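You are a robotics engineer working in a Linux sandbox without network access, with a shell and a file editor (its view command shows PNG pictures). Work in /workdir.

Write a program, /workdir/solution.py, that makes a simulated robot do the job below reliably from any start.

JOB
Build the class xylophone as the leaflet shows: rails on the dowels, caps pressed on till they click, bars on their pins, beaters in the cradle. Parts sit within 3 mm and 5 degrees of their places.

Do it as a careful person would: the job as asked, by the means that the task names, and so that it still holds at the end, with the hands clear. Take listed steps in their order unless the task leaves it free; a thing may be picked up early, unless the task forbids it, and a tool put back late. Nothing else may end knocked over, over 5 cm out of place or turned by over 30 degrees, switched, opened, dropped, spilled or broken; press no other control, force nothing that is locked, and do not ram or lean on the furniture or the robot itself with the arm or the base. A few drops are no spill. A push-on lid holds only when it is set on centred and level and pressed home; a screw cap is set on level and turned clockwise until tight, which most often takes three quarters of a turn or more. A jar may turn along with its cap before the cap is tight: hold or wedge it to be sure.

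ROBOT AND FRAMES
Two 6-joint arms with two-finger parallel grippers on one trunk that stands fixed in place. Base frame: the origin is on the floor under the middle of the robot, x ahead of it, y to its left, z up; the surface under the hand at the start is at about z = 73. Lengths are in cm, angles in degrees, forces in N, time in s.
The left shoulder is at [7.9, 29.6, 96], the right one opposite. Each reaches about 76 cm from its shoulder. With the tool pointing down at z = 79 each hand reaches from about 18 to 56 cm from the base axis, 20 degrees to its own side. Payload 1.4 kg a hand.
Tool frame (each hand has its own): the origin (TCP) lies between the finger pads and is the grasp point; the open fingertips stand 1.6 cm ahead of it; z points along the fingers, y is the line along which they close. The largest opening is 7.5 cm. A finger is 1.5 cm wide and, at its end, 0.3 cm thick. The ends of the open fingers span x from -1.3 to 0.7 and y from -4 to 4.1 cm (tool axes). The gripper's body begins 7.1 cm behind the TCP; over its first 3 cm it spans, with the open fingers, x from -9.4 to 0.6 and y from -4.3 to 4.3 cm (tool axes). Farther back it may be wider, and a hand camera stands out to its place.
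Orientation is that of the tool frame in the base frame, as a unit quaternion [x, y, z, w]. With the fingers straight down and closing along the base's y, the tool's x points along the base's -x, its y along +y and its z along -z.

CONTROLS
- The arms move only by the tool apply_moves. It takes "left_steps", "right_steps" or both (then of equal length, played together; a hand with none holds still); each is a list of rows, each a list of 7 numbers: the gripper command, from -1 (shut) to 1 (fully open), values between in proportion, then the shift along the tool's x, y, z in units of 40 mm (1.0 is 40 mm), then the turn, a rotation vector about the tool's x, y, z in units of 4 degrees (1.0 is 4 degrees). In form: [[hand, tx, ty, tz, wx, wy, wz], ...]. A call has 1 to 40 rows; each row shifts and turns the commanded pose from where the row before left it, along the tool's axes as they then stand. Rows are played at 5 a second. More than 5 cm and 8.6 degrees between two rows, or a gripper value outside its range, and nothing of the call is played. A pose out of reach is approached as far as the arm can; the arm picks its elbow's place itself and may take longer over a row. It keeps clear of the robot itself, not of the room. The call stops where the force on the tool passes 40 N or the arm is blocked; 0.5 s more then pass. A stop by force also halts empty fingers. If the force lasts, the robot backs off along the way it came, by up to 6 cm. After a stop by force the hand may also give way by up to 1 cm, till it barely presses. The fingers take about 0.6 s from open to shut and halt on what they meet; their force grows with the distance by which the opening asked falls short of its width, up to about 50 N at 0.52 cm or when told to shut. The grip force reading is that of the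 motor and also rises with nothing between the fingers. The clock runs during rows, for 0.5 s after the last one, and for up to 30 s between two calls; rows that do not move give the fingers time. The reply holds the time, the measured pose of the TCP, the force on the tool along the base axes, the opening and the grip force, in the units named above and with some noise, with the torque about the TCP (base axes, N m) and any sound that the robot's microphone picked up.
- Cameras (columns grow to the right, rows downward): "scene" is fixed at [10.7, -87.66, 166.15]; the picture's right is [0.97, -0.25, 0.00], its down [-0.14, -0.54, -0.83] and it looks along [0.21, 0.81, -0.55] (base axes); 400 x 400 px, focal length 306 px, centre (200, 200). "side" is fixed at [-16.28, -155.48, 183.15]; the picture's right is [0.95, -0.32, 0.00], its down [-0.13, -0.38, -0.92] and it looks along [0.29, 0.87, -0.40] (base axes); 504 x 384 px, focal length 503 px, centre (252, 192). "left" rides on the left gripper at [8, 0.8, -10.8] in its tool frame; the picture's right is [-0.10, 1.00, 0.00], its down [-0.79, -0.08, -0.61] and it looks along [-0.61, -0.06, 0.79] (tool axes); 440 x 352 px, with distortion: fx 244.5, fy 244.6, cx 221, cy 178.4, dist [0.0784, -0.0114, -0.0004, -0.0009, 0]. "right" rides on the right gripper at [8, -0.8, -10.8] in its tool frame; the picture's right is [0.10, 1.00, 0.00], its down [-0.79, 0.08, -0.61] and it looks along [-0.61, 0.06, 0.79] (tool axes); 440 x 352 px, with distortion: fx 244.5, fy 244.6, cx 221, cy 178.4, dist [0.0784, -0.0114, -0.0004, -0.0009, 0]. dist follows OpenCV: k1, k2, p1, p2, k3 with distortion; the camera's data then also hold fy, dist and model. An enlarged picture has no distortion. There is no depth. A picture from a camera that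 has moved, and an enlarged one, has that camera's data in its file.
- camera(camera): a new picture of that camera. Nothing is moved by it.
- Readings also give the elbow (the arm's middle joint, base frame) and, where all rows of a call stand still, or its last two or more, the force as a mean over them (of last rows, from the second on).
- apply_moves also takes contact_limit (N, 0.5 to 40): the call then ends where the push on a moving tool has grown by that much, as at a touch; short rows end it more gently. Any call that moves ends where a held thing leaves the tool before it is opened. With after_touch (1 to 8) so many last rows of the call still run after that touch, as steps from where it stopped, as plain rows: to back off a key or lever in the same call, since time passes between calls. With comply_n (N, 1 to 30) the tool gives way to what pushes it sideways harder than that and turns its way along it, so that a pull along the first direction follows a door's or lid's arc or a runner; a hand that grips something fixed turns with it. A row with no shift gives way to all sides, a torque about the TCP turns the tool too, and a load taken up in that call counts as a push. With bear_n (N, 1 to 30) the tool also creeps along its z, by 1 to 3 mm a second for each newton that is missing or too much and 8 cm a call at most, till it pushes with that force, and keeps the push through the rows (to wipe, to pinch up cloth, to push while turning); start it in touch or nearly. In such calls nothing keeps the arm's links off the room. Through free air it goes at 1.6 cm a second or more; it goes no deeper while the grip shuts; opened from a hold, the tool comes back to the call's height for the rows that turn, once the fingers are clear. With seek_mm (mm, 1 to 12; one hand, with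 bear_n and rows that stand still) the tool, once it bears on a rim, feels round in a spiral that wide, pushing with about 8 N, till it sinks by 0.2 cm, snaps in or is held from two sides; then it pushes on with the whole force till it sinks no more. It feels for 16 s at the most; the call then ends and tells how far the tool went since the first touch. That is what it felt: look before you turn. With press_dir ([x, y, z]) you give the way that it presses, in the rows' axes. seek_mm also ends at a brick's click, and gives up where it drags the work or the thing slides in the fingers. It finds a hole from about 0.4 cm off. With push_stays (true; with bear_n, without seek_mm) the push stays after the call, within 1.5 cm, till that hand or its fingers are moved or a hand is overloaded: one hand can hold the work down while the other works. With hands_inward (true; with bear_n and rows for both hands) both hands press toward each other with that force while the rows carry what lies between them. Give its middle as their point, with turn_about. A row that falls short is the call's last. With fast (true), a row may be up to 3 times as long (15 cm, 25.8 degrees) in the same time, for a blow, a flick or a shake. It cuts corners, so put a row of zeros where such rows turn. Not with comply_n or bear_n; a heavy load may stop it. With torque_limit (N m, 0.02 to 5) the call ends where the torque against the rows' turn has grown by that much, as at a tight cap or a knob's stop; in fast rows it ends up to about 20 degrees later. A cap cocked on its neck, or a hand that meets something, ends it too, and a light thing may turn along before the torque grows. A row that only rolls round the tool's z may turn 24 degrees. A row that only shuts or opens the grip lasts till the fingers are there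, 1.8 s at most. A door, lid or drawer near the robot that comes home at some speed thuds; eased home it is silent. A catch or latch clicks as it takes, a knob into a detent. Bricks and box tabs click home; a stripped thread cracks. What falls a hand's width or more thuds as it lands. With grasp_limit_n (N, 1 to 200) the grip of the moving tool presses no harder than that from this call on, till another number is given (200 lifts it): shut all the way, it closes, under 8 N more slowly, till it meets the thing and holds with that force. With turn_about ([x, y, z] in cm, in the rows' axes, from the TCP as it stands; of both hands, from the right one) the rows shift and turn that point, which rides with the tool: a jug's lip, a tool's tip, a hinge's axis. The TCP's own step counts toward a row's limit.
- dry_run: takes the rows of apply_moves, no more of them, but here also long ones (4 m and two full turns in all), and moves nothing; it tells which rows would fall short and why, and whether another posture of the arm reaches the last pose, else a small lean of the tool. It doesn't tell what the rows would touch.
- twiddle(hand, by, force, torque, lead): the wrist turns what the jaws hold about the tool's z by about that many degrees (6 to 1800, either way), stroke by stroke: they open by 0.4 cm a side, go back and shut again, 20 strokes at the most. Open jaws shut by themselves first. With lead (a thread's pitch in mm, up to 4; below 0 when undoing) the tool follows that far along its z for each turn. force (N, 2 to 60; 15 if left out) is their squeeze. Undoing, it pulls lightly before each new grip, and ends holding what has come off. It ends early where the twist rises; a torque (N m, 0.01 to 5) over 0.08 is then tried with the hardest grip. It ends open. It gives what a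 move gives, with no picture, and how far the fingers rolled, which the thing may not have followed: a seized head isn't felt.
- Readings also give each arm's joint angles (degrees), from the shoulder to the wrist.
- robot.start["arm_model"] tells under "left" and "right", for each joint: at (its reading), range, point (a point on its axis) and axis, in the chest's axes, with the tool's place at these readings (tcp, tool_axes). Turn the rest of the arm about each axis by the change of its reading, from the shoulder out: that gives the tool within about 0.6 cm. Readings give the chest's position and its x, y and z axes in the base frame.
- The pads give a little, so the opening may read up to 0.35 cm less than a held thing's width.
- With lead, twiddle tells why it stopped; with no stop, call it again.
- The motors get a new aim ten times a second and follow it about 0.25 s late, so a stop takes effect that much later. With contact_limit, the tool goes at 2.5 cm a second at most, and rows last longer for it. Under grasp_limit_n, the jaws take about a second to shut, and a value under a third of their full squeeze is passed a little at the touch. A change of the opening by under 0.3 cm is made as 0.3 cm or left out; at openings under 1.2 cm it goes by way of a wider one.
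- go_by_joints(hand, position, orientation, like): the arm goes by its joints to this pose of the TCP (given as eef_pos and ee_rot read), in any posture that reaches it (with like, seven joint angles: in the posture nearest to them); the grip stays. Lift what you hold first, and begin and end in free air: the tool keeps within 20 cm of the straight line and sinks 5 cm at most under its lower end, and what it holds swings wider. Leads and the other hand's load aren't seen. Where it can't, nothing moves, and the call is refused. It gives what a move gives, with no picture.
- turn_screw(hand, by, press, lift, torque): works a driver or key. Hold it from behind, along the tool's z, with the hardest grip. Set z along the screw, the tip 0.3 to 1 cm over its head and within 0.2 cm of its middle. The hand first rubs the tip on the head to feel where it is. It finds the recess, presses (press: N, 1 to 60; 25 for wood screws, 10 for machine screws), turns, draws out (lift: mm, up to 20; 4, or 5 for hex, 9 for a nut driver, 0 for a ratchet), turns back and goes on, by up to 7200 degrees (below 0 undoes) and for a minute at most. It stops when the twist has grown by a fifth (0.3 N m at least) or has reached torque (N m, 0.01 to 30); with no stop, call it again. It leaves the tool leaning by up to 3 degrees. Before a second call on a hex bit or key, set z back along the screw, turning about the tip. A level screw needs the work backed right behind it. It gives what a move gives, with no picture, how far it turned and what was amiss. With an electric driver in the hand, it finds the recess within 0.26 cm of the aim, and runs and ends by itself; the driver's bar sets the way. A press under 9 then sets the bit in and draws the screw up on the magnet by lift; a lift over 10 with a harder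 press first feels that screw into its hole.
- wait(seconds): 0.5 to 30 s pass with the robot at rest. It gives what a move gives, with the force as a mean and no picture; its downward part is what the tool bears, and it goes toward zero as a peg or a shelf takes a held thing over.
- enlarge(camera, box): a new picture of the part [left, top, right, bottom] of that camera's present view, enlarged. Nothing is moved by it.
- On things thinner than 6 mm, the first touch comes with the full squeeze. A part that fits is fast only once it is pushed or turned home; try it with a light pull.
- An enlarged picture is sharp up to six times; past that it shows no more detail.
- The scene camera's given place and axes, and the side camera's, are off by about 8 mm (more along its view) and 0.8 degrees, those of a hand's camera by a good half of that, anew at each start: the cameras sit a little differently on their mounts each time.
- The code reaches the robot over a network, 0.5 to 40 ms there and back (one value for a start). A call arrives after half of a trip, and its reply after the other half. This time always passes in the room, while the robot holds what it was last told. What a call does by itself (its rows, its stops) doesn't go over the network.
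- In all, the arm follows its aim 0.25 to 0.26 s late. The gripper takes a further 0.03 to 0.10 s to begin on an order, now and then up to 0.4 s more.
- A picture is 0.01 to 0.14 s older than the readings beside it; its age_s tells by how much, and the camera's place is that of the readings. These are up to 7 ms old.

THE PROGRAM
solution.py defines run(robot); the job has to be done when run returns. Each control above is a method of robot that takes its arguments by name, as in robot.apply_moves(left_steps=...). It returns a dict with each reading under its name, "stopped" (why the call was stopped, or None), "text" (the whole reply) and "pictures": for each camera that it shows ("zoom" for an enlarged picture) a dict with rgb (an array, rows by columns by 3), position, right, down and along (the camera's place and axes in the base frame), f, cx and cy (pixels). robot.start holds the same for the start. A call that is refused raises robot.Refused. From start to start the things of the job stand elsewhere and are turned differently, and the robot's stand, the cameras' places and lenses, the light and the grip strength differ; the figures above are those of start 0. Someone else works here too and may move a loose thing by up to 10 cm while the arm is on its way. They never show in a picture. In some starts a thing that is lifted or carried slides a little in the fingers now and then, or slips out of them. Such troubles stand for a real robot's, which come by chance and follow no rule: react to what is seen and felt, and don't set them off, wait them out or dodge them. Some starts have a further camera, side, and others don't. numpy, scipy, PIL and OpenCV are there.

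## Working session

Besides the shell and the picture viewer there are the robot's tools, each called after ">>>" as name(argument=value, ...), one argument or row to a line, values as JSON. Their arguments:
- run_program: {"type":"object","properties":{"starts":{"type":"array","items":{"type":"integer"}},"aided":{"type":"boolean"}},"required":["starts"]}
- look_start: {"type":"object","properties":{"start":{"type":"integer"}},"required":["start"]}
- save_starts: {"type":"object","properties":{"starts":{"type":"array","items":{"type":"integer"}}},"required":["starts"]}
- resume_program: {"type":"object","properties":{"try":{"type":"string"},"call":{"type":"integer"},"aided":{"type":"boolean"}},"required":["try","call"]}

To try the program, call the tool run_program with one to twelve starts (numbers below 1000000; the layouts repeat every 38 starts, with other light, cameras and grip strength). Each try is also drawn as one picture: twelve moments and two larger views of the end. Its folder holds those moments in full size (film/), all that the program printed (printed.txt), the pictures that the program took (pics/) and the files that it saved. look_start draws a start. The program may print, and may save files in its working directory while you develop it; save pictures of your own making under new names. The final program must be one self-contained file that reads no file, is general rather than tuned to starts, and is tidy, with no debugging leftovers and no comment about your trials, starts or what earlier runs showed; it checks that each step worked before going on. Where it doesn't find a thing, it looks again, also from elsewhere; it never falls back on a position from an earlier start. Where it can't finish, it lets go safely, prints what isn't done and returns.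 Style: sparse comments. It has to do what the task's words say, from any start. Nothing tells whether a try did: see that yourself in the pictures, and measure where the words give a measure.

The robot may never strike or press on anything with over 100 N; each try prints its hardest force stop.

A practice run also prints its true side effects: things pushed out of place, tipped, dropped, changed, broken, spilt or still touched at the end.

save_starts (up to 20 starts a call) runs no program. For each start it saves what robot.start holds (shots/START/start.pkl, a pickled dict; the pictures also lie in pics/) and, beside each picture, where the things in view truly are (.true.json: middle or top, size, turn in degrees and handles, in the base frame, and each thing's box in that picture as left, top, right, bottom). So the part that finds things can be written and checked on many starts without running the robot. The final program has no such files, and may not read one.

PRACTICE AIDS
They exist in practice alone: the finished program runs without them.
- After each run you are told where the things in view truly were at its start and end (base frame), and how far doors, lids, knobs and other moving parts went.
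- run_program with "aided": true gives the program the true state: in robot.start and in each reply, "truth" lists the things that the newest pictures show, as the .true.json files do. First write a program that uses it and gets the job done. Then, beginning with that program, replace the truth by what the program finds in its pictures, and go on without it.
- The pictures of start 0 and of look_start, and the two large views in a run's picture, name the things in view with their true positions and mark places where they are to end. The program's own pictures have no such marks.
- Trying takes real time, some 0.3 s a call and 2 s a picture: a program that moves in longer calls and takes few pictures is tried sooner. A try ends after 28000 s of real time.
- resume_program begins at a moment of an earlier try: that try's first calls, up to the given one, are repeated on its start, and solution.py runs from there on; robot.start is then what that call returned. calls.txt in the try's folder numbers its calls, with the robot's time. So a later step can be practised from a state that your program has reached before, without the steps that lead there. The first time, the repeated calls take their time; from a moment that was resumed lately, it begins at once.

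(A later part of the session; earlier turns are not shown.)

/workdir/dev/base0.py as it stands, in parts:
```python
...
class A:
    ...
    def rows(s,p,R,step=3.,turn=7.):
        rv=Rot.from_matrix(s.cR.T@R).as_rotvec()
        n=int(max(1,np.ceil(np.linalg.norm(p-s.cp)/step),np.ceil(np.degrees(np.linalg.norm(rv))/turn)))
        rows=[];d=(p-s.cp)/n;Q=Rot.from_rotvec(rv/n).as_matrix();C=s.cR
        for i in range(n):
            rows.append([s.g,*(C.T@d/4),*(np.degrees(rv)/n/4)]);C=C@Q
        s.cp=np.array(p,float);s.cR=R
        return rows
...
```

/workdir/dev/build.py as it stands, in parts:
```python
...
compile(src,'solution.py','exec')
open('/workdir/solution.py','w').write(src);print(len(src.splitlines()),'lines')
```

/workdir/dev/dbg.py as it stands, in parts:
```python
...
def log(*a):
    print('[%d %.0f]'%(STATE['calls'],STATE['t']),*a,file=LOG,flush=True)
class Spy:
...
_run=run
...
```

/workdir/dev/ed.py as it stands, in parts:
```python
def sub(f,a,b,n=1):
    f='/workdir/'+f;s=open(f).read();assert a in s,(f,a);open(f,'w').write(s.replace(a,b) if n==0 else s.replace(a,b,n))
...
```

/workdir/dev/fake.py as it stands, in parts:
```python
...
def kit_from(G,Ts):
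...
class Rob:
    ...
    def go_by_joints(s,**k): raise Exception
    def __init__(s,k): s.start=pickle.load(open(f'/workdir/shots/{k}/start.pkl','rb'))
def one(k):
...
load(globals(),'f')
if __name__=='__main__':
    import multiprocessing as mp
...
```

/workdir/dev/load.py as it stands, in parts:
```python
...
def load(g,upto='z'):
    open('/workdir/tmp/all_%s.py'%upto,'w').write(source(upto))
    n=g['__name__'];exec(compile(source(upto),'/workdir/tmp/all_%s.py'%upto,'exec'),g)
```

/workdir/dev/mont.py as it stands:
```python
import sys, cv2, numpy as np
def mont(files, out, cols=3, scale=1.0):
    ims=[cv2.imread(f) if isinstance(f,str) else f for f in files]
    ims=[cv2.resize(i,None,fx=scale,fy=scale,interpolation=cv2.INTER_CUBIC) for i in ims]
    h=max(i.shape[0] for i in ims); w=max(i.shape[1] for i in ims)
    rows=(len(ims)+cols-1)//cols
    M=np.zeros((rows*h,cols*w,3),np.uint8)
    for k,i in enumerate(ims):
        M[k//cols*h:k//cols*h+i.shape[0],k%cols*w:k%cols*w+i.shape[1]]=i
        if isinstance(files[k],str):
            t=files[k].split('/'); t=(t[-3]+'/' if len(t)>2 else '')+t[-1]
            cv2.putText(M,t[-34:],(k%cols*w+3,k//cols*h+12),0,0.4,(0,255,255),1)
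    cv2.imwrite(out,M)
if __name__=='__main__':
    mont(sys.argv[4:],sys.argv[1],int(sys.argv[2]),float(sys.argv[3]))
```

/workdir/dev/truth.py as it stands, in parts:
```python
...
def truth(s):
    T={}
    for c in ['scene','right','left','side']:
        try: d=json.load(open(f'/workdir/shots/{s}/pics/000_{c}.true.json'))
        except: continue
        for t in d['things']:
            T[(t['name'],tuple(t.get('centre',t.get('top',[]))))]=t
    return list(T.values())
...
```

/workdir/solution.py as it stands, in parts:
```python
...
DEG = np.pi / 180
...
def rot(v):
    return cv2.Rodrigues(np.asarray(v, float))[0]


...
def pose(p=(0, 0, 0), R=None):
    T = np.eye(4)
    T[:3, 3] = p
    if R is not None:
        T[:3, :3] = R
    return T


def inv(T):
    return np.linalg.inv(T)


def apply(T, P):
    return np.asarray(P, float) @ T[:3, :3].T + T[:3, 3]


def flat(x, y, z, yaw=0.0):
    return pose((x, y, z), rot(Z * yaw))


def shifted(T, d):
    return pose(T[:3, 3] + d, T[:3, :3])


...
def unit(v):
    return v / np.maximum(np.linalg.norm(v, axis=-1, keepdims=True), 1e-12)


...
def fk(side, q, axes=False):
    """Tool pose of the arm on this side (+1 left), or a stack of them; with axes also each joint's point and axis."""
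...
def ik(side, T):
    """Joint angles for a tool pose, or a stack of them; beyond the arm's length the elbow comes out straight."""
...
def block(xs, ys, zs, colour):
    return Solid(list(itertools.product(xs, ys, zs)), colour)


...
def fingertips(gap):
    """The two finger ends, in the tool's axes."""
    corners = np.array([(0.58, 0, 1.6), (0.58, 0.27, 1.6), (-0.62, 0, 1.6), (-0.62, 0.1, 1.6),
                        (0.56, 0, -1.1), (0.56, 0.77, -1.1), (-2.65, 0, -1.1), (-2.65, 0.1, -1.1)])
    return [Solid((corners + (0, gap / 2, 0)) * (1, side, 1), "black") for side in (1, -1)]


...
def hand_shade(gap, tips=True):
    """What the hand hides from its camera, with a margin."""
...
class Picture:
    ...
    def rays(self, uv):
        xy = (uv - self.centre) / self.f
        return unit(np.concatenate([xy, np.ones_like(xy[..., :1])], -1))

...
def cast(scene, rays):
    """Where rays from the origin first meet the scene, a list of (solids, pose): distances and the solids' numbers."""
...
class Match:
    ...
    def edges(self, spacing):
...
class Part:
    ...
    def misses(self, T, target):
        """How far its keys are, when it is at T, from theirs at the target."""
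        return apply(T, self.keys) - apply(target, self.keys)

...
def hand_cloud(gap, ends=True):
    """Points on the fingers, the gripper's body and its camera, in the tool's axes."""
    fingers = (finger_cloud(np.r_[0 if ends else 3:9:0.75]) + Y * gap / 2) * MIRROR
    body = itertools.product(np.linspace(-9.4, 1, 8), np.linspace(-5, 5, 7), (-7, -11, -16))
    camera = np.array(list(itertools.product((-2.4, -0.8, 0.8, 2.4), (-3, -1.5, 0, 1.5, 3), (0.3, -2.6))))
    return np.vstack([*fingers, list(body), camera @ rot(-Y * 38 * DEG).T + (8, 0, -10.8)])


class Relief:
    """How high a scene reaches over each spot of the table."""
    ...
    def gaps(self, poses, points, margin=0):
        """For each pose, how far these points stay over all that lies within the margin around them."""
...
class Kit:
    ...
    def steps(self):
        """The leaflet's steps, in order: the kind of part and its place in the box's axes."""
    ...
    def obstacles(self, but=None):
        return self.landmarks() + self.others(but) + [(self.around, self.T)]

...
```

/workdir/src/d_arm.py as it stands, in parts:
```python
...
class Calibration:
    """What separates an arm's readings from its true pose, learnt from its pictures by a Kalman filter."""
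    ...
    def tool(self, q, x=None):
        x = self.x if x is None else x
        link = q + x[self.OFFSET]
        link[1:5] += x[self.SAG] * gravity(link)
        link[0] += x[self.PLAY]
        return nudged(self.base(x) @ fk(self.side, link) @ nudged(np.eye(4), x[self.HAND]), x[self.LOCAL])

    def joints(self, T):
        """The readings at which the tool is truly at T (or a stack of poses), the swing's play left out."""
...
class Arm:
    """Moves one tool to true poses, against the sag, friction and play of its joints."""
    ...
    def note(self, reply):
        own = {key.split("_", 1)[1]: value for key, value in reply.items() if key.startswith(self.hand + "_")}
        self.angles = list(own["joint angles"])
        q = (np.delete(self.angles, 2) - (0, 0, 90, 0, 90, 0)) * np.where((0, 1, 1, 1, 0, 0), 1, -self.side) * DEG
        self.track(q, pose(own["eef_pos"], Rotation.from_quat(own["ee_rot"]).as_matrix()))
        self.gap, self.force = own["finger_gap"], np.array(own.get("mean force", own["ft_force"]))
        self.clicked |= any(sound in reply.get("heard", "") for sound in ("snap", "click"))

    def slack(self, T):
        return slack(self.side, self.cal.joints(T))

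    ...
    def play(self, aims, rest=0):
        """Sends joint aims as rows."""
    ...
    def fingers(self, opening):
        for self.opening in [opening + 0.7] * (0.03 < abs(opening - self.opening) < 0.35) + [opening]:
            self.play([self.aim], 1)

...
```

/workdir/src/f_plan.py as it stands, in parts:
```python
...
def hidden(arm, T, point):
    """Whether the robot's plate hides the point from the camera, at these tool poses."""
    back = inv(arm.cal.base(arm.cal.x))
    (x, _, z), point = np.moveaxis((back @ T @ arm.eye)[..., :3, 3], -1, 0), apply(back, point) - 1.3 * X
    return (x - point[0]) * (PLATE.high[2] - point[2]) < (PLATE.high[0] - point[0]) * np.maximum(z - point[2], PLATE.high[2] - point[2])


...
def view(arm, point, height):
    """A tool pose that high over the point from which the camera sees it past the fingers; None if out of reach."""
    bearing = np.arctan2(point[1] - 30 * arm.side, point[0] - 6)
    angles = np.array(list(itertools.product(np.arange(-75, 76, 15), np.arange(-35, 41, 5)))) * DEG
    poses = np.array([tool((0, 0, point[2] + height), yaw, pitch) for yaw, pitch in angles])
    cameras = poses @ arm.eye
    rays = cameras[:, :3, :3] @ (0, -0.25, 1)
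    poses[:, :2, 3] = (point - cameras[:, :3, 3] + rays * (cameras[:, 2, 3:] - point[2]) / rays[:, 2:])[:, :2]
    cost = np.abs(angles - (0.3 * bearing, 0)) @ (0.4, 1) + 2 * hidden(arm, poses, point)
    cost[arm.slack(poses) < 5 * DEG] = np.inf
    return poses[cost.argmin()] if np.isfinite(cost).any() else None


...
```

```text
    setattr(cls,name,lambda s,*a,**k:f(old,s,*a,**k))
                                     ~^^^^^^^^^^^^^^
  File "solution.py", line 1645, in _
    STATE['notes'].append(kind[:3]+'@%d'%STATE['calls']);old(s,kind,place)
                                                         ~~~^^^^^^^^^^^^^^
  File "solution.py", line 1521, in fit
    self.pick(part, move)
    ~~~~~~~~~^^^^^^^^^^^^
  File "solution.py", line 1587, in <lambda>
    setattr(cls,name,lambda s,*a,**k:f(old,s,*a,**k))
                                     ~^^^^^^^^^^^^^^
  File "solution.py", line 1623, in _
    T=part.T@m.grip;log('PICK',part.kind,m.arm.hand,'at',part.T[:3,3],'pitch %.0f yaw %.0f cost %.1f open %.1f'%(np.arcsin(-T[2,0])/DEG,np.arctan2(-T[0,1],T[1,1])/DEG,m.cost,m.spares.sum()),'to',m.target[:3,3]);return old(s,part,m)
                                                                                                                                                                                                                          ~~~^^^^^^^^^^
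  File "solution.py", line 1389, in pick
    self.travel(arm, hover if outlook is None else outlook, opening)
    ~~~~~~~~~~~^^^^^^^^^^^^^^^^^^^^^^^^^^^^^^^^^^^^^^^^^^^^^^^^^^^^^
  File "solution.py", line 1338, in travel
    arm.fingers(opening)
    ~~~~~~~~~~~^^^^^^^^^
  File "solution.py", line 1587, in <lambda>
    setattr(cls,name,lambda s,*a,**k:f(old,s,*a,**k))
                                     ~^^^^^^^^^^^^^^
  File "solution.py", line 1620, in _
    old(s,o);log('  fingers %.2f -> %.2f'%(o,s.gap))
    ~~~^^^^^
  File "solution.py", line 694, in fingers
    for self.opening in [opening + 0.7] * (0.03 < abs(opening - self.opening) < 0.35) + [opening]:
                        ~~~~~~~~~~~~~~~~^~~~~~~~~~~~~~~~~~~~~~~~~~~~~~~~~~~~~~~~~~~~~
TypeError: can't multiply sequence by non-int of type 'numpy.bool'

start 67: the program crashed; ended at 78 s after 68 calls; force stops 0; side effects: none; picture: runs/025_start67/film.png
truly, at the start (base frame, cm): pinned felt rail middle [22.1, -29.0, 75.5], turned -97.0 degrees; pinned felt rail middle [29.3, -6.0, 75.7], turned -90.0 degrees; red note bar middle [46.7, -31.6, 74.7], turned -90.0 degrees; orange note bar middle [46.7, 24.5, 74.7], turned -90.0 degrees; yellow note bar middle [46.7, -41.4, 74.7], turned -90.0 degrees; green note bar middle [24.7, 20.3, 74.7], turned -14.0 degrees; teal note bar middle [46.7, -26.7, 74.7], turned -90.0 degrees; blue note bar middle [46.7, 29.4, 74.7], turned -90.0 degrees; purple note bar middle [46.7, -36.5, 74.7], turned -90.0 degrees; pink note bar middle [49.5, 15.7, 74.7], turned -81.0 degrees; xylophone beater middle [44.9, 34.2, 76.1], turned 91.0 degrees; xylophone beater middle [44.8, -46.2, 76.1], turned 91.0 degrees; black dowel cap middle [31.7,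 28.4, 75.0], turned -9.0 degrees; black dowel cap middle [37.9, 16.0, 75.0], turned 132.0 degrees; black dowel cap middle [24.7, -9.3, 75.0], turned -12.0 degrees; black dowel cap middle [29.1, -37.0, 75.0], turned 36.0 degrees
truly, at the end (base frame, cm): pinned felt rail middle [22.1, -29.0, 75.5], turned -97.0 degrees; pinned felt rail middle [29.3, -6.0, 75.7], turned -90.0 degrees; red note bar middle [46.7, -31.6, 74.7], turned -90.0 degrees; orange note bar middle [46.7, 24.5, 74.7], turned -90.0 degrees; yellow note bar middle [46.7, -41.4, 74.7], turned -90.0 degrees; green note bar middle [24.7, 20.3, 74.7], turned -14.0 degrees; teal note bar middle [46.7, -26.7, 74.7], turned -90.0 degrees; blue note bar middle [46.7, 29.4, 74.7], turned -90.0 degrees; purple note bar middle [46.7, -36.5, 74.7], turned -90.0 degrees; pink note bar middle [49.5, 15.7, 74.7], turned -81.0 degrees; xylophone beater middle [44.9, 34.2, 76.1], turned 91.0 degrees; xylophone beater middle [44.8, -46.2, 76.1], turned 91.0 degrees; black dowel cap middle [31.7, 28.4, 75.0], turned -9.0 degrees; black dowel cap middle [37.9, 16.0, 75.0], turned 132.0 degrees; black dowel cap middle [24.7, -9.3, 75.0], turned -12.0 degrees; black dowel cap middle [29.1, -37.0, 75.0], turned 36.0 degrees
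rai@68 | looks 6 real 131
Traceback (most recent call last):
  File "solution.py", line 1649, in run
    try: _run(Spy(robot))
         ~~~~^^^^^^^^^^^^
  File "solution.py", line 1546, in run
    job.build()
    ~~~~~~~~~^^
  File "solution.py", line 1533, in build
    self.fit(kind, place)
    ~~~~~~~~^^^^^^^^^^^^^
  File "solution.py", line 1587, in <lambda>
    setattr(cls,name,lambda s,*a,**k:f(old,s,*a,**k))
                                     ~^^^^^^^^^^^^^^
  File "solution.py", line 1645, in _
    STATE['notes'].append(kind[:3]+'@%d'%STATE['calls']);old(s,kind,place)
                                                         ~~~^^^^^^^^^^^^^^
  File "solution.py", line 1521, in fit
    self.pick(part, move)
    ~~~~~~~~~^^^^^^^^^^^^
  File "solution.py", line 1587, in <lambda>
    setattr(cls,name,lambda s,*a,**k:f(old,s,*a,**k))
                                     ~^^^^^^^^^^^^^^
  File "solution.py", line 1623, in _
    T=part.T@m.grip;log('PICK',part.kind,m.arm.hand,'at',part.T[:3,3],'pitch %.0f yaw %.0f cost %.1f open %.1f'%(np.arcsin(-T[2,0])/DEG,np.arctan2(-T[0,1],T[1,1])/DEG,m.cost,m.spares.sum()),'to',m.target[:3,3]);return old(s,part,m)
                                                                                                                                                                                                                          ~~~^^^^^^^^^^
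  File "solution.py", line 1389, in pick
    self.travel(arm, hover if outlook is None else outlook, opening)
    ~~~~~~~~~~~^^^^^^^^^^^^^^^^^^^^^^^^^^^^^^^^^^^^^^^^^^^^^^^^^^^^^
  File "solution.py", line 1338, in travel
    arm.fingers(opening)
    ~~~~~~~~~~~^^^^^^^^^
  File "solution.py", line 1587, in <lambda>
    setattr(cls,name,lambda s,*a,**k:f(old,s,*a,**k))
                                     ~^^^^^^^^^^^^^^
  File "solution.py", line 1620, in _
    old(s,o);log('  fingers %.2f -> %.2f'%(o,s.gap))
    ~~~^^^^^
  File "solution.py", line 694, in fingers
    for self.opening in [opening + 0.7] * (0.03 < abs(opening - self.opening) < 0.35) + [opening]:
                        ~~~~~~~~~~~~~~~~^~~~~~~~~~~~~~~~~~~~~~~~~~~~~~~~~~~~~~~~~~~~~
TypeError: can't multiply sequence by non-int of type 'numpy.bool'
```

```bash
cd /workdir; grep -E "LOOK|missing|TROUBLE|see lying cap|FAIL" runs/025_start48/log.txt | cut -c1-150 | awk '/LOOK/{printf "\n%s",$0;next} /missing/{sub(/.*missing/,"");printf " M%s",$0;next} /FAIL/{printf " FAIL";next} /TROUBLE/{printf " NOWAY";next} {sub(/.*cap /,"");split($0,a," ");sub(/.*box/,"");printf " cap %s%s",a[1],$0}' | cut -c1-230; echo; grep -E "^== (10|8) " -A7 tmp/truth.txt | grep -E "==|cap"; cat dev/util.py; python3 - <<'E'
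import pickle
d=pickle.load(open('/workdir/shots/0/start.pkl','rb'));print([k for k in d], {k:v for k,v in d['pictures']['left'].items() if k!='rgb'})
E
```

```text
[15 14] LOOK [-16.   8.   0.] M ['rail', 'cap', 'cap', 'cap', 'cap', 'red', 'yellow', 'green', 'teal', 'blue', 'purple', 'beater', 'beater']
[19 18] LOOK [-15.  30.   0.] cap 0.89/39 [-8.55 34.48  0.  ] tilt 0.0 M ['rail', 'cap', 'cap', 'cap', 'red', 'yellow', 'green', 'teal', 'purple', 'beater', 'beater']
[24 24] LOOK [ 9. 35.  0.] cap 0.00/0 [17.9  29.57 -1.2 ] tilt 0.0 cap 0.00/4 [17.83 29.68 -0.39] tilt 90.0 cap 0.00/5 [17.63 29.13 -0.4 ] tilt 90.0 cap 0.00/2 [17.96 28.78 -0.4 ] tilt 90.0 cap 0.00/1 [18.5  29.06 -0.4 ] tilt 90.0
[39 40] LOOK [-16.  -8.   0.] M ['rail', 'cap', 'cap', 'cap', 'red', 'teal', 'beater']
[43 44] LOOK [-15. -30.   0.] NOWAY M ['rail', 'cap', 'cap', 'cap', 'red', 'teal', 'beater']
[43 44] LOOK [  9. -35.   0.] cap 0.24/14 [ 15.45 -28.09  -1.19] tilt 0.0 cap 0.19/13 [ 13.86 -28.34  -0.4 ] tilt 90.0 cap 0.30/18 [ 14.49 -28.99  -0.4 ] tilt 90.0 cap 0.29/17 [ 14.73 -28.98  -0.4 ] tilt 90.0 cap 0.43/20 [ 15.51 -
[51 56] LOOK [ 19. -32.   0.] 19 0.72 cap 0.22/13 [ 15.48 -28.21  -1.2 ] tilt 0.0 cap 0.31/19 [ 14.7 -28.1  -0.4] tilt 90.0 cap 0.17/19 [ 14.52 -28.98  -0.4 ] tilt 90.0 cap 0.28/20 [ 14.83 -28.69  -0.4 ] tilt 90.0 cap 0.23/11 [ 15
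[57 62] LOOK [19. 32.  0.] 19 0.72 M ['rail', 'cap', 'cap', 'cap', 'red']
[62 74] LOOK [  5. -48.   0.] 19 0.72 FAIL cap 0.31/13 [ 19.62 -28.09  -1.19] tilt 0.0 cap 0.28/9 [ 17.9  -28.29  -0.41] tilt 90.0 cap 0.25/15 [ 18.54 -29.25  -0.4 ] tilt 90.0 cap 0.39/19 [ 18.82 -28.89  -0.4 ] tilt 90.0 cap 0.29/
[69 83] LOOK [ 5. 48.  0.] 19 0.72 M ['rail', 'cap', 'cap', 'cap']
[75 94] LOOK [-17. -46.   0.] 19 0.72 FAIL cap 0.89/55 [-14.04 -34.92   0.01] tilt 0.1 cap 0.00/1 [  5.45 -23.12   0.09] tilt 0.0 cap 0.20/10 [  4.41 -22.98   0.89] tilt 90.0 cap 0.00/7 [  5.03 -22.67   0.91] tilt 90.0 cap 0.18/10
[82 101] LOOK [-17.  46.   0.] 19 0.72 FAIL M ['rail', 'cap', 'cap']
[86 108] LOOK [-22. -26.   0.] 19 0.72 NOWAY M ['rail', 'cap', 'cap']
[86 108] LOOK [-22.  26.   0.] 19 0.72 NOWAY M ['rail', 'cap', 'cap']
[86 108] LOOK [-23.  -6.   0.] 19 0.72 FAIL M ['rail', 'cap', 'cap']
[90 116] LOOK [-23.   6.   0.] 19 0.72 cap 0.00/0 [-3.37  8.86  1.9 ] tilt 0.0 cap 0.00/2 [-4.17  8.86  2.7 ] tilt 90.0 cap 0.00/0 [-3.94  8.29  2.7 ] tilt 90.0 cap 0.00/0 [-3.37  8.06  2.7 ] tilt 90.0 cap 0.00/0 [-2.81  8.3   2.7
[98 130] LOOK [-6. -8.  0.] 19 0.72 cap 0.00/8 [  1.11 -18.71  -0.  ] tilt 0.0 cap 0.00/5 [ -0.01 -18.88   0.8 ] tilt 90.0 cap 0.00/1 [  0.46 -19.8    0.8 ] tilt 90.0 cap 0.21/14 [  1.02 -19.41   0.8 ] tilt 90.0 cap 0.16/10 [  2.1
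[122 149] LOOK [-6.  8.  0.] 19 0.72 cap 0.00/0 [-2.66 10.69  1.6 ] tilt 0.0 cap 0.00/3 [-3.65 10.63  2.4 ] tilt 90.0 cap 0.00/0 [-3.24 10.1   2.4 ] tilt 90.0 cap 0.00/0 [-2.66  9.89  2.4 ] tilt 90.0 cap 0.00/0 [-2.1  10.12  2.4 ]
[137 192] LOOK [ 6. -8.  0.] 19 0.72 cap 0.00/8 [ 15.95 -30.93  -1.18] tilt 0.0 cap 0.16/11 [ 13.3  -30.58  -0.41] tilt 90.0 cap 0.19/10 [ 13.91 -31.6   -0.39] tilt 91.1 cap 0.23/16 [ 15.59 -31.47  -0.39] tilt 90.0 cap 0.17/16 [ 1
[147 222] LOOK [6. 8. 0.] 19 0.72 cap 0.00/0 [ 2.68 14.28  0.7 ] tilt 0.0 cap 0.00/2 [ 1.9  14.32  1.5 ] tilt 90.0 cap 0.00/0 [ 2.45 14.03  1.5 ] tilt 90.0 cap 0.00/1 [ 2.68 13.79  1.5 ] tilt 90.0 cap 0.00/3 [ 3.39 13.85  1.5 ] ti
[163 239] LOOK [ -4. -28.   0.] 19 0.72 cap 0.98/54 [ -7.96 -35.84   0.01] tilt 0.2 cap 0.00/0 [-2.97 -8.01  2.3 ] tilt 0.0 cap 0.00/3 [-3.9  -8.15  3.1 ] tilt 90.0 cap 0.00/3 [-4.08 -8.56  3.1 ] tilt 90.0 cap 0.00/0 [-2.79 -8.94 
[174 266] LOOK [-4. 28.  0.] 19 0.72 cap 0.90/63 [-12.    37.06   0.11] tilt 3.0 M ['rail']
[180 282] LOOK [ 19. -32.   0.] 13 0.6 FAIL M ['rail']
[185 292] LOOK [19. 32.  0.] 13 0.6 FAIL M ['rail']
[190 303] LOOK [  5. -48.   0.] 13 0.6 FAIL M ['rail']
[195 312] LOOK [ 5. 48.  0.] 13 0.6 M ['rail']
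[200 320] LOOK [-17. -46.   0.] 13 0.6 FAIL M ['rail']
[205 327] LOOK [-17.  46.   0.] 13 0.6 FAIL M ['rail']
[210 333] LOOK [-22. -26.   0.] 13 0.6 M ['rail']
[215 342] LOOK [-22.  26.   0.] 13 0.6 M []

== 8 ['scene', 'right', 'left', 'side'] [29.39, 15.98, 98.95] [26.74, -6.05, 96.49] [-0.0, 0.01, 96.01]
   cap (30.3 35.2 75.0|80) (21.5 6.4 73.8|99) (22.2 -18.6 73.8|75) (28.8 -27.0 75.0|66)
== 9 ['scene', 'right', 'left', 'side'] [30.89, 13.14, 96.44] [34.91, -18.65, 96.45] [0.0, 0.0, 96.0]
== 10 ['scene', 'right', 'left', 'side'] [34.82, 19.1, 96.45] [30.9, -12.36, 99.95] [-0.0, -0.02, 95.97]
   cap (30.3 33.5 75.0|170) (31.0 -36.8 75.0|-164)
== 11 ['scene', 'right', 'left', 'side'] [30.95, 12.3, 96.45] [30.22, -13.99, 96.45] [-0.03, -0.01, 96.01]
import sys,pickle,cv2,numpy as np
sys.path.insert(0,'/workdir/dev'); sys.path.insert(0,'/workdir/src')
np.set_printoptions(precision=3,suppress=True,linewidth=170)
from mont import mont
def stitch(Ps,f,box=None):
    """virtual pinhole picture from tiles of one camera pose; box in normalised coords"""
    if box is None:
        b=np.array([[-P['cx']/P['f'],-P['cy']/P['f'],(P['rgb'].shape[1]-P['cx'])/P['f'],(P['rgb'].shape[0]-P['cy'])/P['f']] for P in Ps])
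        box=[b[:,0].min(),b[:,1].min(),b[:,2].max(),b[:,3].max()]
    W,H=int((box[2]-box[0])*f),int((box[3]-box[1])*f);cx,cy=-box[0]*f,-box[1]*f
    out=np.zeros((H,W,3),np.uint8)
    for P in sorted(Ps,key=lambda P:P['f']):
        s=f/P['f'];M=np.array([[s,0,cx-s*P['cx']+(s-1)*.5],[0,s,cy-s*P['cy']+(s-1)*.5]])
        w=cv2.warpAffine(P['rgb'],M,(W,H),flags=cv2.INTER_CUBIC);m=cv2.warpAffine(np.full(P['rgb'].shape[:2],255,np.uint8),M,(W,H))==255
        out[m]=w[m]
    Q=dict(Ps[0]);Q.update(rgb=out,f=f,cx=cx,cy=cy);return Q
def grid(im,step=50):
    im=im.copy()
    for x in range(0,im.shape[1],step): cv2.line(im,(x,0),(x,6),(0,255,255),1);cv2.putText(im,str(x),(x+2,16),0,.35,(0,255,255),1)
    for y in range(0,im.shape[0],step): cv2.line(im,(0,y),(6,y),(0,255,255),1);cv2.putText(im,str(y),(8,y+4),0,.35,(0,255,255),1)
    return im
['stopped', 'text', 'time', 'left_eef_pos', 'left_ee_rot', 'left_ft_force', 'left_moment', 'left_finger_gap', 'left_gripper_force', 'left_joint angles', 'left_elbow', 'right_eef_pos', 'right_ee_rot', 'right_ft_force', 'right_moment', 'right_finger_gap', 'right_gripper_force', 'right_joint angles', 'right_elbow', 'chest position', 'chest axes', 'pictures', 'arm_model'] {'position': array([ 24.06,  23.81, 113.18]), 'right': array([ 0.0987,  0.9951, -0.0018]), 'down': array([ 0.7823, -0.0764,  0.6182]), 'along': array([ 0.615 , -0.0625, -0.786 ]), 'f': 244.5, 'cx': 221.0, 'cy': 178.4, 'fy': 244.6, 'dist': array([ 0.0784, -0.0114, -0.0004, -0.0009,  0.    ]), 'model': 'radial', 'age_s': 0.081}
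```

```bash
cd /workdir/dev; cat > mock.py <<'E'
"""offline smoke test: python3 mock.py LAYOUT [setup-code]; runs /workdir/solution.py (built with dbg) in tmp/mockK"""
import sys,os,pickle,time,traceback
os.environ['OMP_NUM_THREADS']='1'
sys.path.insert(0,'/workdir/dev')
from load import *
from truth import truth
from fake import kit_from
load(globals(),'f')
class Mock:
    class Refused(Exception): pass
    def __init__(s,k):
        s.start=pickle.load(open(f'/workdir/shots/{k}/start.pkl','rb'));s.kit=kit_from(globals(),truth(k));s.t=0;s.A={};rng=np.random.default_rng(k);s.hook=None;s.heard=''
        free=iter([(-9,25),(-12,-27),(-14,33)])
        for p in s.kit.parts:
            if p.T is None: p.T=s.kit.T@flat(*next(free),0)
        s.places=[(kind,s.kit.T@T) for kind,T in s.kit.steps()]
        for h in('left','right'):
            a=Arm.__new__(Arm);a.hand=h;a.side=1 if h=='left' else -1;a.q=None;a.clicked=False;a.cal=Calibration(a.side);a.note(s.start)
            a.cal.x[:6]=rng.normal(size=6)*1.2*DEG;a.cmd=fk(a.side,a.q);a.lens=s.start['pictures'][h];a.mount=inv(a.cmd)@Picture(a.lens).read;a.holds=None;s.A[h]=a
    def reply(s):
        r=dict(stopped=None,text='',time=s.t,pictures={})
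        if s.heard: r['heard']=s.heard;s.heard=''
        for h,a in s.A.items():
            T=fk(a.side,a.q);an=a.q/DEG*np.where((0,1,1,1,0,0),1,-a.side)+(0,0,90,0,90,0)
            r.update({h+'_eef_pos':T[:3,3].round(2).tolist(),h+'_ee_rot':Rotation.from_matrix(T[:3,:3]).as_quat().round(3).tolist(),h+'_ft_force':[0,0,0],h+'_moment':[0,0,0],h+'_finger_gap':a.gap,h+'_joint angles':np.insert(an,2,0).round(1).tolist()})
        return r
    def place(s,p,T):
        for kind,P in s.places:
            if kind==p.kind:
                for G in P@p.turns:
                    m=p.misses(T,G)
                    if np.abs(m[:,:2]).max()<.4 and np.abs(m[:,2]).max()<p.guide and (p.kind!='cap' or T[2,2]>.9): return G
    def depth(s,a,q):
        p=a.holds;T=a.cal.tool(q)@inv(a.grip);G=s.place(p,T)
        return G[2,3]-T[2,3] if G is not None else -np.percentile(s.relief.gaps(T,p.cloud[:,None]),1)
    def move(s,a):
        aim=ik(a.side,a.cmd)
        if slack(a.side,aim)<-3*DEG: print('MOCK out of reach',a.hand,aim/DEG)
        q=np.clip(a.q,aim-Arm.LAGS[1],aim-Arm.LAGS[0]);p=a.holds
        if p and s.depth(a,q)>max(0,s.depth(a,a.q))+1e-3:
            d=s.depth(a,q)
            if d>.6 and a.cal.tool(q)[2,3]>a.T[2,3]-.2: print('MOCK bump',p.kind,a.T[:3,3])
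            if p.kind=='cap' and d>1.2 and not p.fitted and s.place(p,a.T@inv(a.grip)) is not None: p.fitted=True;s.heard='snap'
            q=a.cal.joints(shifted(a.T,-Z*max(0,-s.depth(a,a.q)))) if s.depth(a,a.q)<-.05 else a.q
        a.q=q
        if p: p.T=a.T@inv(a.grip)
        elif s.relief.gaps(a.T,hand_cloud(round(a.gap,1)))<-.3 and a.T[2,3]>82: print('MOCK hand hits',a.hand,a.T[:3,3])
        if s.hook: s.hook(s,a)
    def jaws(s,a,o):
        if a.holds:
            if o>a.gap+.15:
                p=a.holds;a.holds=None;G=s.place(p,p.T);a.gap=o
                if G is not None: p.T=shifted(G,np.r_[.3*(p.T-G)[:2,3],0])
                else:
                    d=s.relief.gaps(p.T,p.cloud);p.T=shifted(p.T,-Z*d)
                    if d>.5: print('MOCK drop',p.kind,d)
                s.relief=Relief(s.kit.obstacles())
            return
        for p in s.kit.parts:
            P=apply(inv(a.T)@p.T,np.vstack([x.edges[:,0] for x in p.shape]));m=(np.abs(P[:,0]+.3)<1)&(P[:,2]>0)&(P[:,2]<1.7)&(np.abs(P[:,1])<a.gap/2+.1)
            if m.any() and o<np.ptp(P[m,1])-.2 and np.ptp(P[m,1])>.5:
                p.T=a.T@pose(-Y*(P[m,1].max()+P[m,1].min())/2)@inv(a.T)@p.T;a.holds=p;a.grip=inv(p.T)@a.T;a.gap=np.ptp(P[m,1])-.1;s.relief=Relief(s.kit.obstacles(p));return
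        a.gap=o
    def apply_moves(s,left_steps=None,right_steps=None):
        a=s.A['left' if left_steps else 'right'];rows=np.array(left_steps or right_steps);assert len(rows)<=40 and np.abs(rows[:,0]).max()<=1
        for r in rows:
            assert np.linalg.norm(r[1:4])<1.25 and np.linalg.norm(r[4:])<2.15
            s.jaws(a,(r[0]+1)*3.75);a.cmd=a.cmd@pose(r[1:4]*4,rot(r[4:]*4*DEG));s.move(a);s.t+=.2
        s.t+=.5;return s.reply()
    def go_by_joints(s,hand,position,orientation,like):
        a=s.A[hand];a.cmd=pose(position,Rotation.from_quat(orientation).as_matrix());s.move(a);return s.reply()
    def wait(s,seconds): s.t+=seconds;return s.reply()
    def enlarge(s,camera,box):
        a=s.A[camera];L=a.lens;k=440/(box[2]-box[0]);R=fk(a.side,a.q)@a.mount;C=a.T@a.mount
        d=dict(rgb=np.zeros((352,440,3),np.uint8),f=L['f']*k,cx=(L['cx']-box[0])*k,cy=(L['cy']-box[1])*k,position=R[:3,3].round(2),right=R[:3,0].round(4),down=R[:3,1].round(4),along=R[:3,2].round(4))
        pic=Picture(d);v,u=np.mgrid[.5:352:2,.5:440:2];rays=pic.rays(np.c_[u.ravel(),v.ravel()]);g=round(a.gap,1)
        sc=s.kit.obstacles()+[(fingertips(g)+hand_shade(g,False),a.T),([block((-15,16.4),(-48,48),(83,86),'hand')],np.eye(4))]
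        de,w=cast([(b,inv(C)@T) for b,T in sc],rays);rgb=np.array([x.rgb for b,_ in sc for x in b]+[(120,120,120)])[w].reshape(176,220,3)
        P=apply(C,rays*np.minimum(de,500)[:,None]).reshape(176,220,3);n=np.abs(unit(np.cross(np.gradient(P,axis=0),np.gradient(P,axis=1))))
        d['rgb']=cv2.resize((rgb*(n@(.62,.72,1)/n.sum(-1).clip(.1))[...,None]).clip(0,255).astype(np.uint8),(440,352),interpolation=cv2.INTER_LINEAR)
        return dict(stopped=None,text='',pictures=dict(zoom=d))
if __name__=='__main__':
    k=int(sys.argv[1]);m=Mock(k);kit=m.kit
    if len(sys.argv)>2: exec(sys.argv[2])
    m.relief=Relief(kit.obstacles());d='/workdir/tmp/mock%d'%k;os.system('rm -rf %s;mkdir -p %s'%(d,d));os.chdir(d)
    import runpy
    runpy.run_path('/workdir/solution.py')['run'](m)
    print('not in place:',[p.kind for p in kit.parts if m.place(p,p.T) is None])
E
cat > e.py <<'E'
from ed import *
sub('src/d_arm.py','''        for self.opening in [opening + 0.7] * (0.03 < abs(opening - self.opening) < 0.35) + [opening]:
            self.play([self.aim], 1)
''','''        if 0.03 < abs(opening - self.opening) < 0.35:
            self.fingers(opening + 0.7)
        self.opening = opening
        self.play([self.aim], 1)
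''')
sub('src/f_plan.py','''+ 2 * hidden(arm, poses, point)
''','''
    cost += sum(hidden(arm, poses, point - X * back) for back in (0, 3, 6))
''')
sub('src/f_plan.py','(0.4, 1) \n','(0.4, 1)\n')
sub('dev/dbg.py','''    try: _run(Spy(robot))
''','''    try: _run(Spy(robot))
    except Exception: print('CRASH',traceback.format_exc(-1)[-330:]);log(traceback.format_exc())
''')
E
python3 e.py; cd ..; python3 dev/build.py dbg; (timeout 560 python3 dev/mock.py 10 > tmp/mock10.txt 2>&1 &  timeout 560 python3 dev/mock.py 2 > tmp/mock2.txt 2>&1; wait); tail -n 12 tmp/mock10.txt tmp/mock2.txt | cut -c1-600
```

```text
1659 lines
==> tmp/mock10.txt <==
Not finished: the beater doesn't get to its place. Still to be fitted: beater.
rai@125 rai@206 cap@264 cap@328 cap@384 cap@469 red@556 ora@598 yel@643 gre@688 tea@737 blu@781 pur@827 pin@883 bea@929 bea@971 set [1005 beater has moved] [1023 fingers didn't close on beater] [1041 fingers didn't close on beater] [1059 fingers didn't close on beater] [1077 fingers didn't close on beater] [1095 fingers didn't close on beater] [1103 beater has moved] [1111 beater has moved] [1129 fingers didn't close on beater] [1147 fingers didn't close on beater] [1155 beater has moved] [1157 beater doesn't get to its place] | looks 21 real 94
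not in place: ['beater']

==> tmp/mock2.txt <==
MOCK hand hits right [60.98 -7.01 82.05]
MOCK hand hits left [55.51  7.25 82.06]
MOCK hand hits left [55.51  7.25 82.06]
Not finished: the beater doesn't get to its place. Still to be fitted: beater, beater.
rai@62 rai@109 cap@156 cap@201 cap@243 cap@284 [291 cap has moved] red@344 set ora@417 yel@460 gre@504 set tea@577 blu@623 [638 fingers don't get down around blue bar] set pur@714 pin@761 set bea@833 [841 beater has moved] [859 fingers didn't close on beater] [876 fingers didn't close on beater] [893 fingers didn't close on beater] [912 fingers didn't close on beater] [931 fingers didn't close on beater] [948 fingers didn't close on beater] [956 beater has moved] [975 fingers didn't close on beater] [993 fingers didn't close on beater] [1011 fingers didn't close on beater] [1028 fingers didn't
not in place: ['beater', 'beater']
```

```bash
cd /workdir; awk -F'[][ ]' '$2>=623 && $2<=640' tmp/mock2/log.txt | cut -c1-190; awk -F'[][ ]' '$2>=833 && $2<=860' tmp/mock2/log.txt | grep -v step| cut -c1-190; sort tmp/mock2.txt | uniq -c | cut -c1-80| head; grep -E "LOOK|missing|TROUBLE" tmp/mock10/log.txt | head -44 | cut -c1-110
```

```text
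[623 525]   reg r OK 0.90/943 [-0.08  0.12 -0.  ] [-0.01 -0.04  0.14] sd [0.02 0.02 0.02]
[623 525]   see lying teal 1.00/298 [ 0.   -0.01 -0.  ] [-0.06 -0.22  0.09] box [ 4.24 -1.61  5.42] tilt 0.2
[623 525] PICK blue left at [55.15 40.29 74.22] pitch 15 yaw 1 cost 4.6 open 1.5 to [37.5 19.5 74.2]
[625 532]   fingers 3.98 -> 3.98
[630 536]   reg l OK 0.86/71 [ 0.06 -0.17 -0.02] [-0.    0.01 -0.17] sd [0.04 0.03 0.03]
[630 536]   see lying blue 0.99/316 [-0.94 -0.36  0.1 ] [-0.06 -0.04 -1.02] box [ 2.71 35.43  0.12] tilt 0.1
[632 538]      step z 77.84 [0.01 0.01 0.07] [ 0.01 -0.26  0.  ] F [0 0 0] | aim [-0.09 -0.16  1.09 -1.34  0.1   0.08] went [ 0.   -0.01  0.73 -1.    0.01 -0.  ]
[633 539]      step z 77.55 [-0.01  0.01  0.09] [ 0.02 -0.43 -0.  ] F [0 0 0] | aim [-0.09 -0.16  1.08 -1.26  0.1   0.08] went [ 0.    0.    0.7  -0.87  0.    0.  ]
[634 539]      step z 77.27 [-0.01  0.02  0.13] [ 0.09 -0.65  0.01] F [0 0 0] | aim [-0.09 -0.16  1.08 -1.32  0.1   0.08] went [-0.01  0.01  0.69 -0.92 -0.05 -0.  ]
[635 540]      step z 76.96 [-0.01  0.02  0.17] [ 0.1  -0.94  0.  ] F [0 0 0] | aim [-0.09 -0.16  1.15 -1.41  0.1   0.08] went [ 0.   -0.03  0.83 -1.08  0.01  0.  ]
[636 541]      step z 76.96 [-0.01  0.02  0.32] [ 0.1  -0.94  0.  ] F [0 0 0] | aim [-0.09 -0.16 -0.02 -0.05  0.1   0.08] went [0. 0. 0. 0. 0. 0.]
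[637 542]      step z 76.96 [-0.01  0.02  0.32] [ 0.1  -0.94  0.  ] F [0 0 0] | aim [-0.09 -0.16 -0.02 -0.05  0.1   0.08] went [0. 0. 0. 0. 0. 0.]
[638 542]      step z 76.96 [-0.01  0.02  0.32] [ 0.1  -0.94  0.  ] F [0 0 0] | aim [-0.09 -0.16 -0.02 -0.05  0.1   0.08] went [0. 0. 0. 0. 0. 0.]
[638 542] TROUBLE the fingers don't get down around the blue bar
[639 543]   fingers 4.48 -> 4.48
[640 545] PICK blue left at [54.21 39.93 74.32] pitch 10 yaw 0 cost 4.8 open 1.5 to [34.5 19.5 74.2]
[833 715]   reg r OK 0.94/578 [ 0.04 -0.15 -0.01] [ 0.02 -0.03 -0.14] sd [0.02 0.02 0.02]
[833 715]   see lying pink 0.91/270 [ 0.08  0.   -0.11] [-0.12 -0.54  0.02] box [  4.32 -11.2    5.31] tilt 0.6
[833 715] PICK beater left at [51.75 44.63 76.16] pitch 10 yaw 1 cost 0.2 open 1.5 to [45.52  4.5  76.85]
[835 721]   fingers 3.30 -> 3.30
[836 722]   fingers 2.60 -> 2.60
[841 726]   reg l OK 0.76/56 [ 0.   -0.06  0.01] [-0.02 -0.01 -0.1 ] sd [0.04 0.03 0.04]
[841 726]   see lying beater 0.78/68 [-0.38  0.17  1.29] [ 0.18  6.3  -1.29] box [-0.13 40.31  3.25] tilt 6.3
[841 726] TROUBLE the beater has moved
[842 727]   fingers 3.10 -> 3.10
[843 729] PICK beater left at [51.37 44.81 77.45] pitch 10 yaw -0 cost 0.4 open 1.5 to [45.52  4.5  76.85]
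[844 730]   fingers 2.60 -> 2.60
[849 732]   reg l OK 0.81/67 [-0.03  0.2   0.  ] [ 0.06 -0.    0.18] sd [0.04 0.03 0.04]
[849 732]   see lying beater 0.76/41 [0.05 0.02 0.04] [-0.04  0.11 -0.36] box [-0.08 40.32  3.29] tilt 6.4
[850 732]   see lying beater 0.66/30 [-0.23 -0.13 -0.01] [-0.01  0.    0.32] box [ 3.01 40.01 -0.34] tilt 1.9
[850 732]   see lying beater 0.64/14 [-0.21  0.04 -0.01] [ 0.   -0.   -0.12] box [ 3.36 37.62 -0.34] tilt 1.9
[850 732]   see lying beater 0.58/29 [-0.22 -0.05 -0.01] [-0.   -0.    0.18] box [ 4.34 35.15 -0.34] tilt 1.9
[850 732]   see lying beater 0.78/25 [-0.33  0.02 -0.01] [ 0.02  0.02 -0.72] box [ 5.8  33.17 -0.34] tilt 1.9
[850 732]   see lying beater 0.59/27 [-0.55  0.2  -0.01] [ 0.05  0.06 -2.17] box [ 7.63 31.77 -0.34] tilt 1.9
[850 732]   see lying beater 0.78/22 [-0.15 -0.01 -0.01] [-0.01 -0.01  0.48] box [10.42 30.58 -0.34] tilt 1.9
[850 732]   see lying beater 0.71/10 [-1.17  0.14 -0.03] [ 0.04  0.16 -4.68] box [11.95 30.39 -0.35] tilt 1.9
[850 732]   see lying beater 0.62/23 [-1.02 -0.09 -0.97] [ 5.11  1.55 -5.03] box [14.67 30.5  -1.3 ] tilt 7.2
[850 732]   see lying beater 0.49/23 [-0.6  -0.12 -0.01] [-0.02  0.08 -2.33] box [17.47 31.46 -0.34] tilt 1.9
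[850 732]   see lying beater 0.55/27 [-1.87 -0.7  -2.59] [10.91 11.32 -9.49] box [18.25 32.45 -2.92] tilt 17.6
[850 732]   see lying beater 0.37/25 [-0.59 -0.39 -0.01] [-0.09  0.06 -3.21] box [21.11 34.81 -0.34] tilt 1.9
[850 732]   see lying beater 0.47/21 [-1.23 -2.22 -1.52] [  1.81   8.57 -14.  ] box [21.45 35.37 -1.84] tilt 10.6
[850 732]   see lying beater 0.48/17 [-0.8   2.82 -1.15] [ 0.48  6.37 17.58] box [22.23 42.96 -1.48] tilt 8.2
[850 732]   see lying beater 0.44/19 [-0.44  0.73 -0.01] [0.15 0.05 4.69] box [22.24 43.44 -0.34] tilt 1.9
[850 732]   see lying beater 0.52/26 [-0.91  0.74 -1.14] [-3.18  5.86  5.96] box [20.79 45.83 -1.46] tilt 8.6
[850 732]   see lying beater 0.64/23 [-0.26 -0.14 -0.01] [ 0.   -0.01 -0.1 ] box [19.87 47.   -0.34] tilt 1.9
[850 732]   see lying beater 0.55/13 [ 0.32 -0.42 -0.  ] [-0.04 -0.12 -3.81] box [18.4  48.3  -0.33] tilt 1.9
[850 732]   see lying beater 0.46/16 [-0.57 -0.09 -0.02] [0.   0.04 1.32] box [15.12 49.61 -0.34] tilt 1.9
[850 732]   see lying beater 0.49/7 [ 0.01 -0.16 -0.01] [ 0.02 -0.07 -2.05] box [13.14 49.88 -0.34] tilt 1.9
[850 732]   see lying beater 0.40/20 [-0.04  0.02 -0.01] [ 0.02 -0.03 -1.11] box [10.53 49.72 -0.34] tilt 1.9
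[850 732]   see lying beater 0.34/19 [-0.17  0.01 -0.01] [ 0.01 -0.01 -0.39] box [ 8.01 48.72 -0.34] tilt 1.9
[850 732]   see lying beater 0.34/27 [-0.07  0.14 -0.01] [ 0.03 -0.02 -1.22] box [ 6.06 47.29 -0.34] tilt 1.9
[850 732]   see lying beater 0.49/24 [-1.4  -3.78 -0.73] [-2.88 -3.44 22.74] box [ 3.16 41.31 -1.06] tilt 6.3
[850 732]   see lying beater 0.39/24 [-0.25 -0.15 -0.01] [-0.02  0.    0.71] box [ 3.32 42.56 -0.34] tilt 1.9
[850 732]   see lying beater 0.76/86 [0.13 0.15 0.07] [ 0.   0.  -0.6] box [ 0.13 40.35  1.97] tilt 0.0
[858 737]   reg l OK 0.73/54 [ 0.05 -0.11 -0.02] [-0.01  0.05 -0.22] sd [0.03 0.02 0.03]
[858 737]   see lying beater 0.45/25 [ 0.    0.68 -0.01] [-0.42  0.   -3.72] box [-0.08 41.    3.27] tilt 6.4
[859 738]   fingers 0.00 -> 0.00
[859 738] TROUBLE the fingers didn't close on the beater
[860 738]   fingers 0.50 -> 0.50
      2 MOCK hand hits left [55.51  7.25 82.06]
      1 MOCK hand hits right [60.98 -7.01 82.05]
      1 Not finished: the beater doesn't get to its place. Still to be fitted: b
      1 not in place: ['beater', 'beater']
      1 rai@62 rai@109 cap@156 cap@201 cap@243 cap@284 [291 cap has moved] red@3
[12 2] LOOK [-16.   8.   0.]
[18 6]    missing ['cap', 'cap', 'cap', 'red', 'orange', 'yellow', 'teal', 'blue', 'purple', 'beater', 'beater
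[18 6] LOOK [-15.  30.   0.]
[23 10]    missing ['cap', 'cap', 'red', 'yellow', 'teal', 'purple', 'beater', 'beater']
[23 10] LOOK [ 9. 35.  0.]
[28 13]    missing ['cap', 'cap', 'red', 'yellow', 'teal', 'purple', 'beater', 'beater']
[35 16] LOOK [-16.  -8.   0.]
[40 22]    missing ['cap', 'cap', 'red', 'yellow', 'purple', 'beater', 'beater']
[40 22] LOOK [-15. -30.   0.]
[45 26]    missing ['cap', 'beater', 'beater']
[45 26] LOOK [  9. -35.   0.]
[50 30]    missing ['cap', 'beater']
[51 33] LOOK [ 19. -32.   0.] 19 0.72
[55 36]    missing ['cap', 'beater']
[55 36] LOOK [19. 32.  0.] 19 0.72
[61 44]    missing ['cap']
[61 44] LOOK [  5. -48.   0.] 19 0.72
[66 52]    missing ['cap']
[66 52] LOOK [ 5. 48.  0.] 19 0.72
[71 58]    missing ['cap']
[71 58] LOOK [-17. -46.   0.] 19 0.72
[76 64]    missing ['cap']
[76 64] LOOK [-17.  46.   0.] 19 0.72
[80 67]    missing ['cap']
[80 67] LOOK [-22. -26.   0.] 19 0.72
[84 71]    missing ['cap']
[84 71] LOOK [-22.  26.   0.] 19 0.72
[89 77]    missing ['cap']
[89 77] LOOK [-23.  -6.   0.] 19 0.72
[94 85]    missing ['cap']
[94 85] LOOK [-23.   6.   0.] 19 0.72
[99 94]    missing ['cap']
[99 94] LOOK [-6. -8.  0.] 19 0.72
[104 103]    missing ['cap']
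[104 103] LOOK [-6.  8.  0.] 19 0.72
[109 113]    missing ['cap']
[109 113] LOOK [ 6. -8.  0.] 19 0.72
[114 122]    missing ['cap']
[114 122] LOOK [6. 8. 0.] 19 0.72
[119 131]    missing ['cap']
[119 131] LOOK [ -4. -28.   0.] 19 0.72
[125 139]    missing []
[1005 853] TROUBLE the beater has moved
[1023 865] TROUBLE the fingers didn't close on the beater
```

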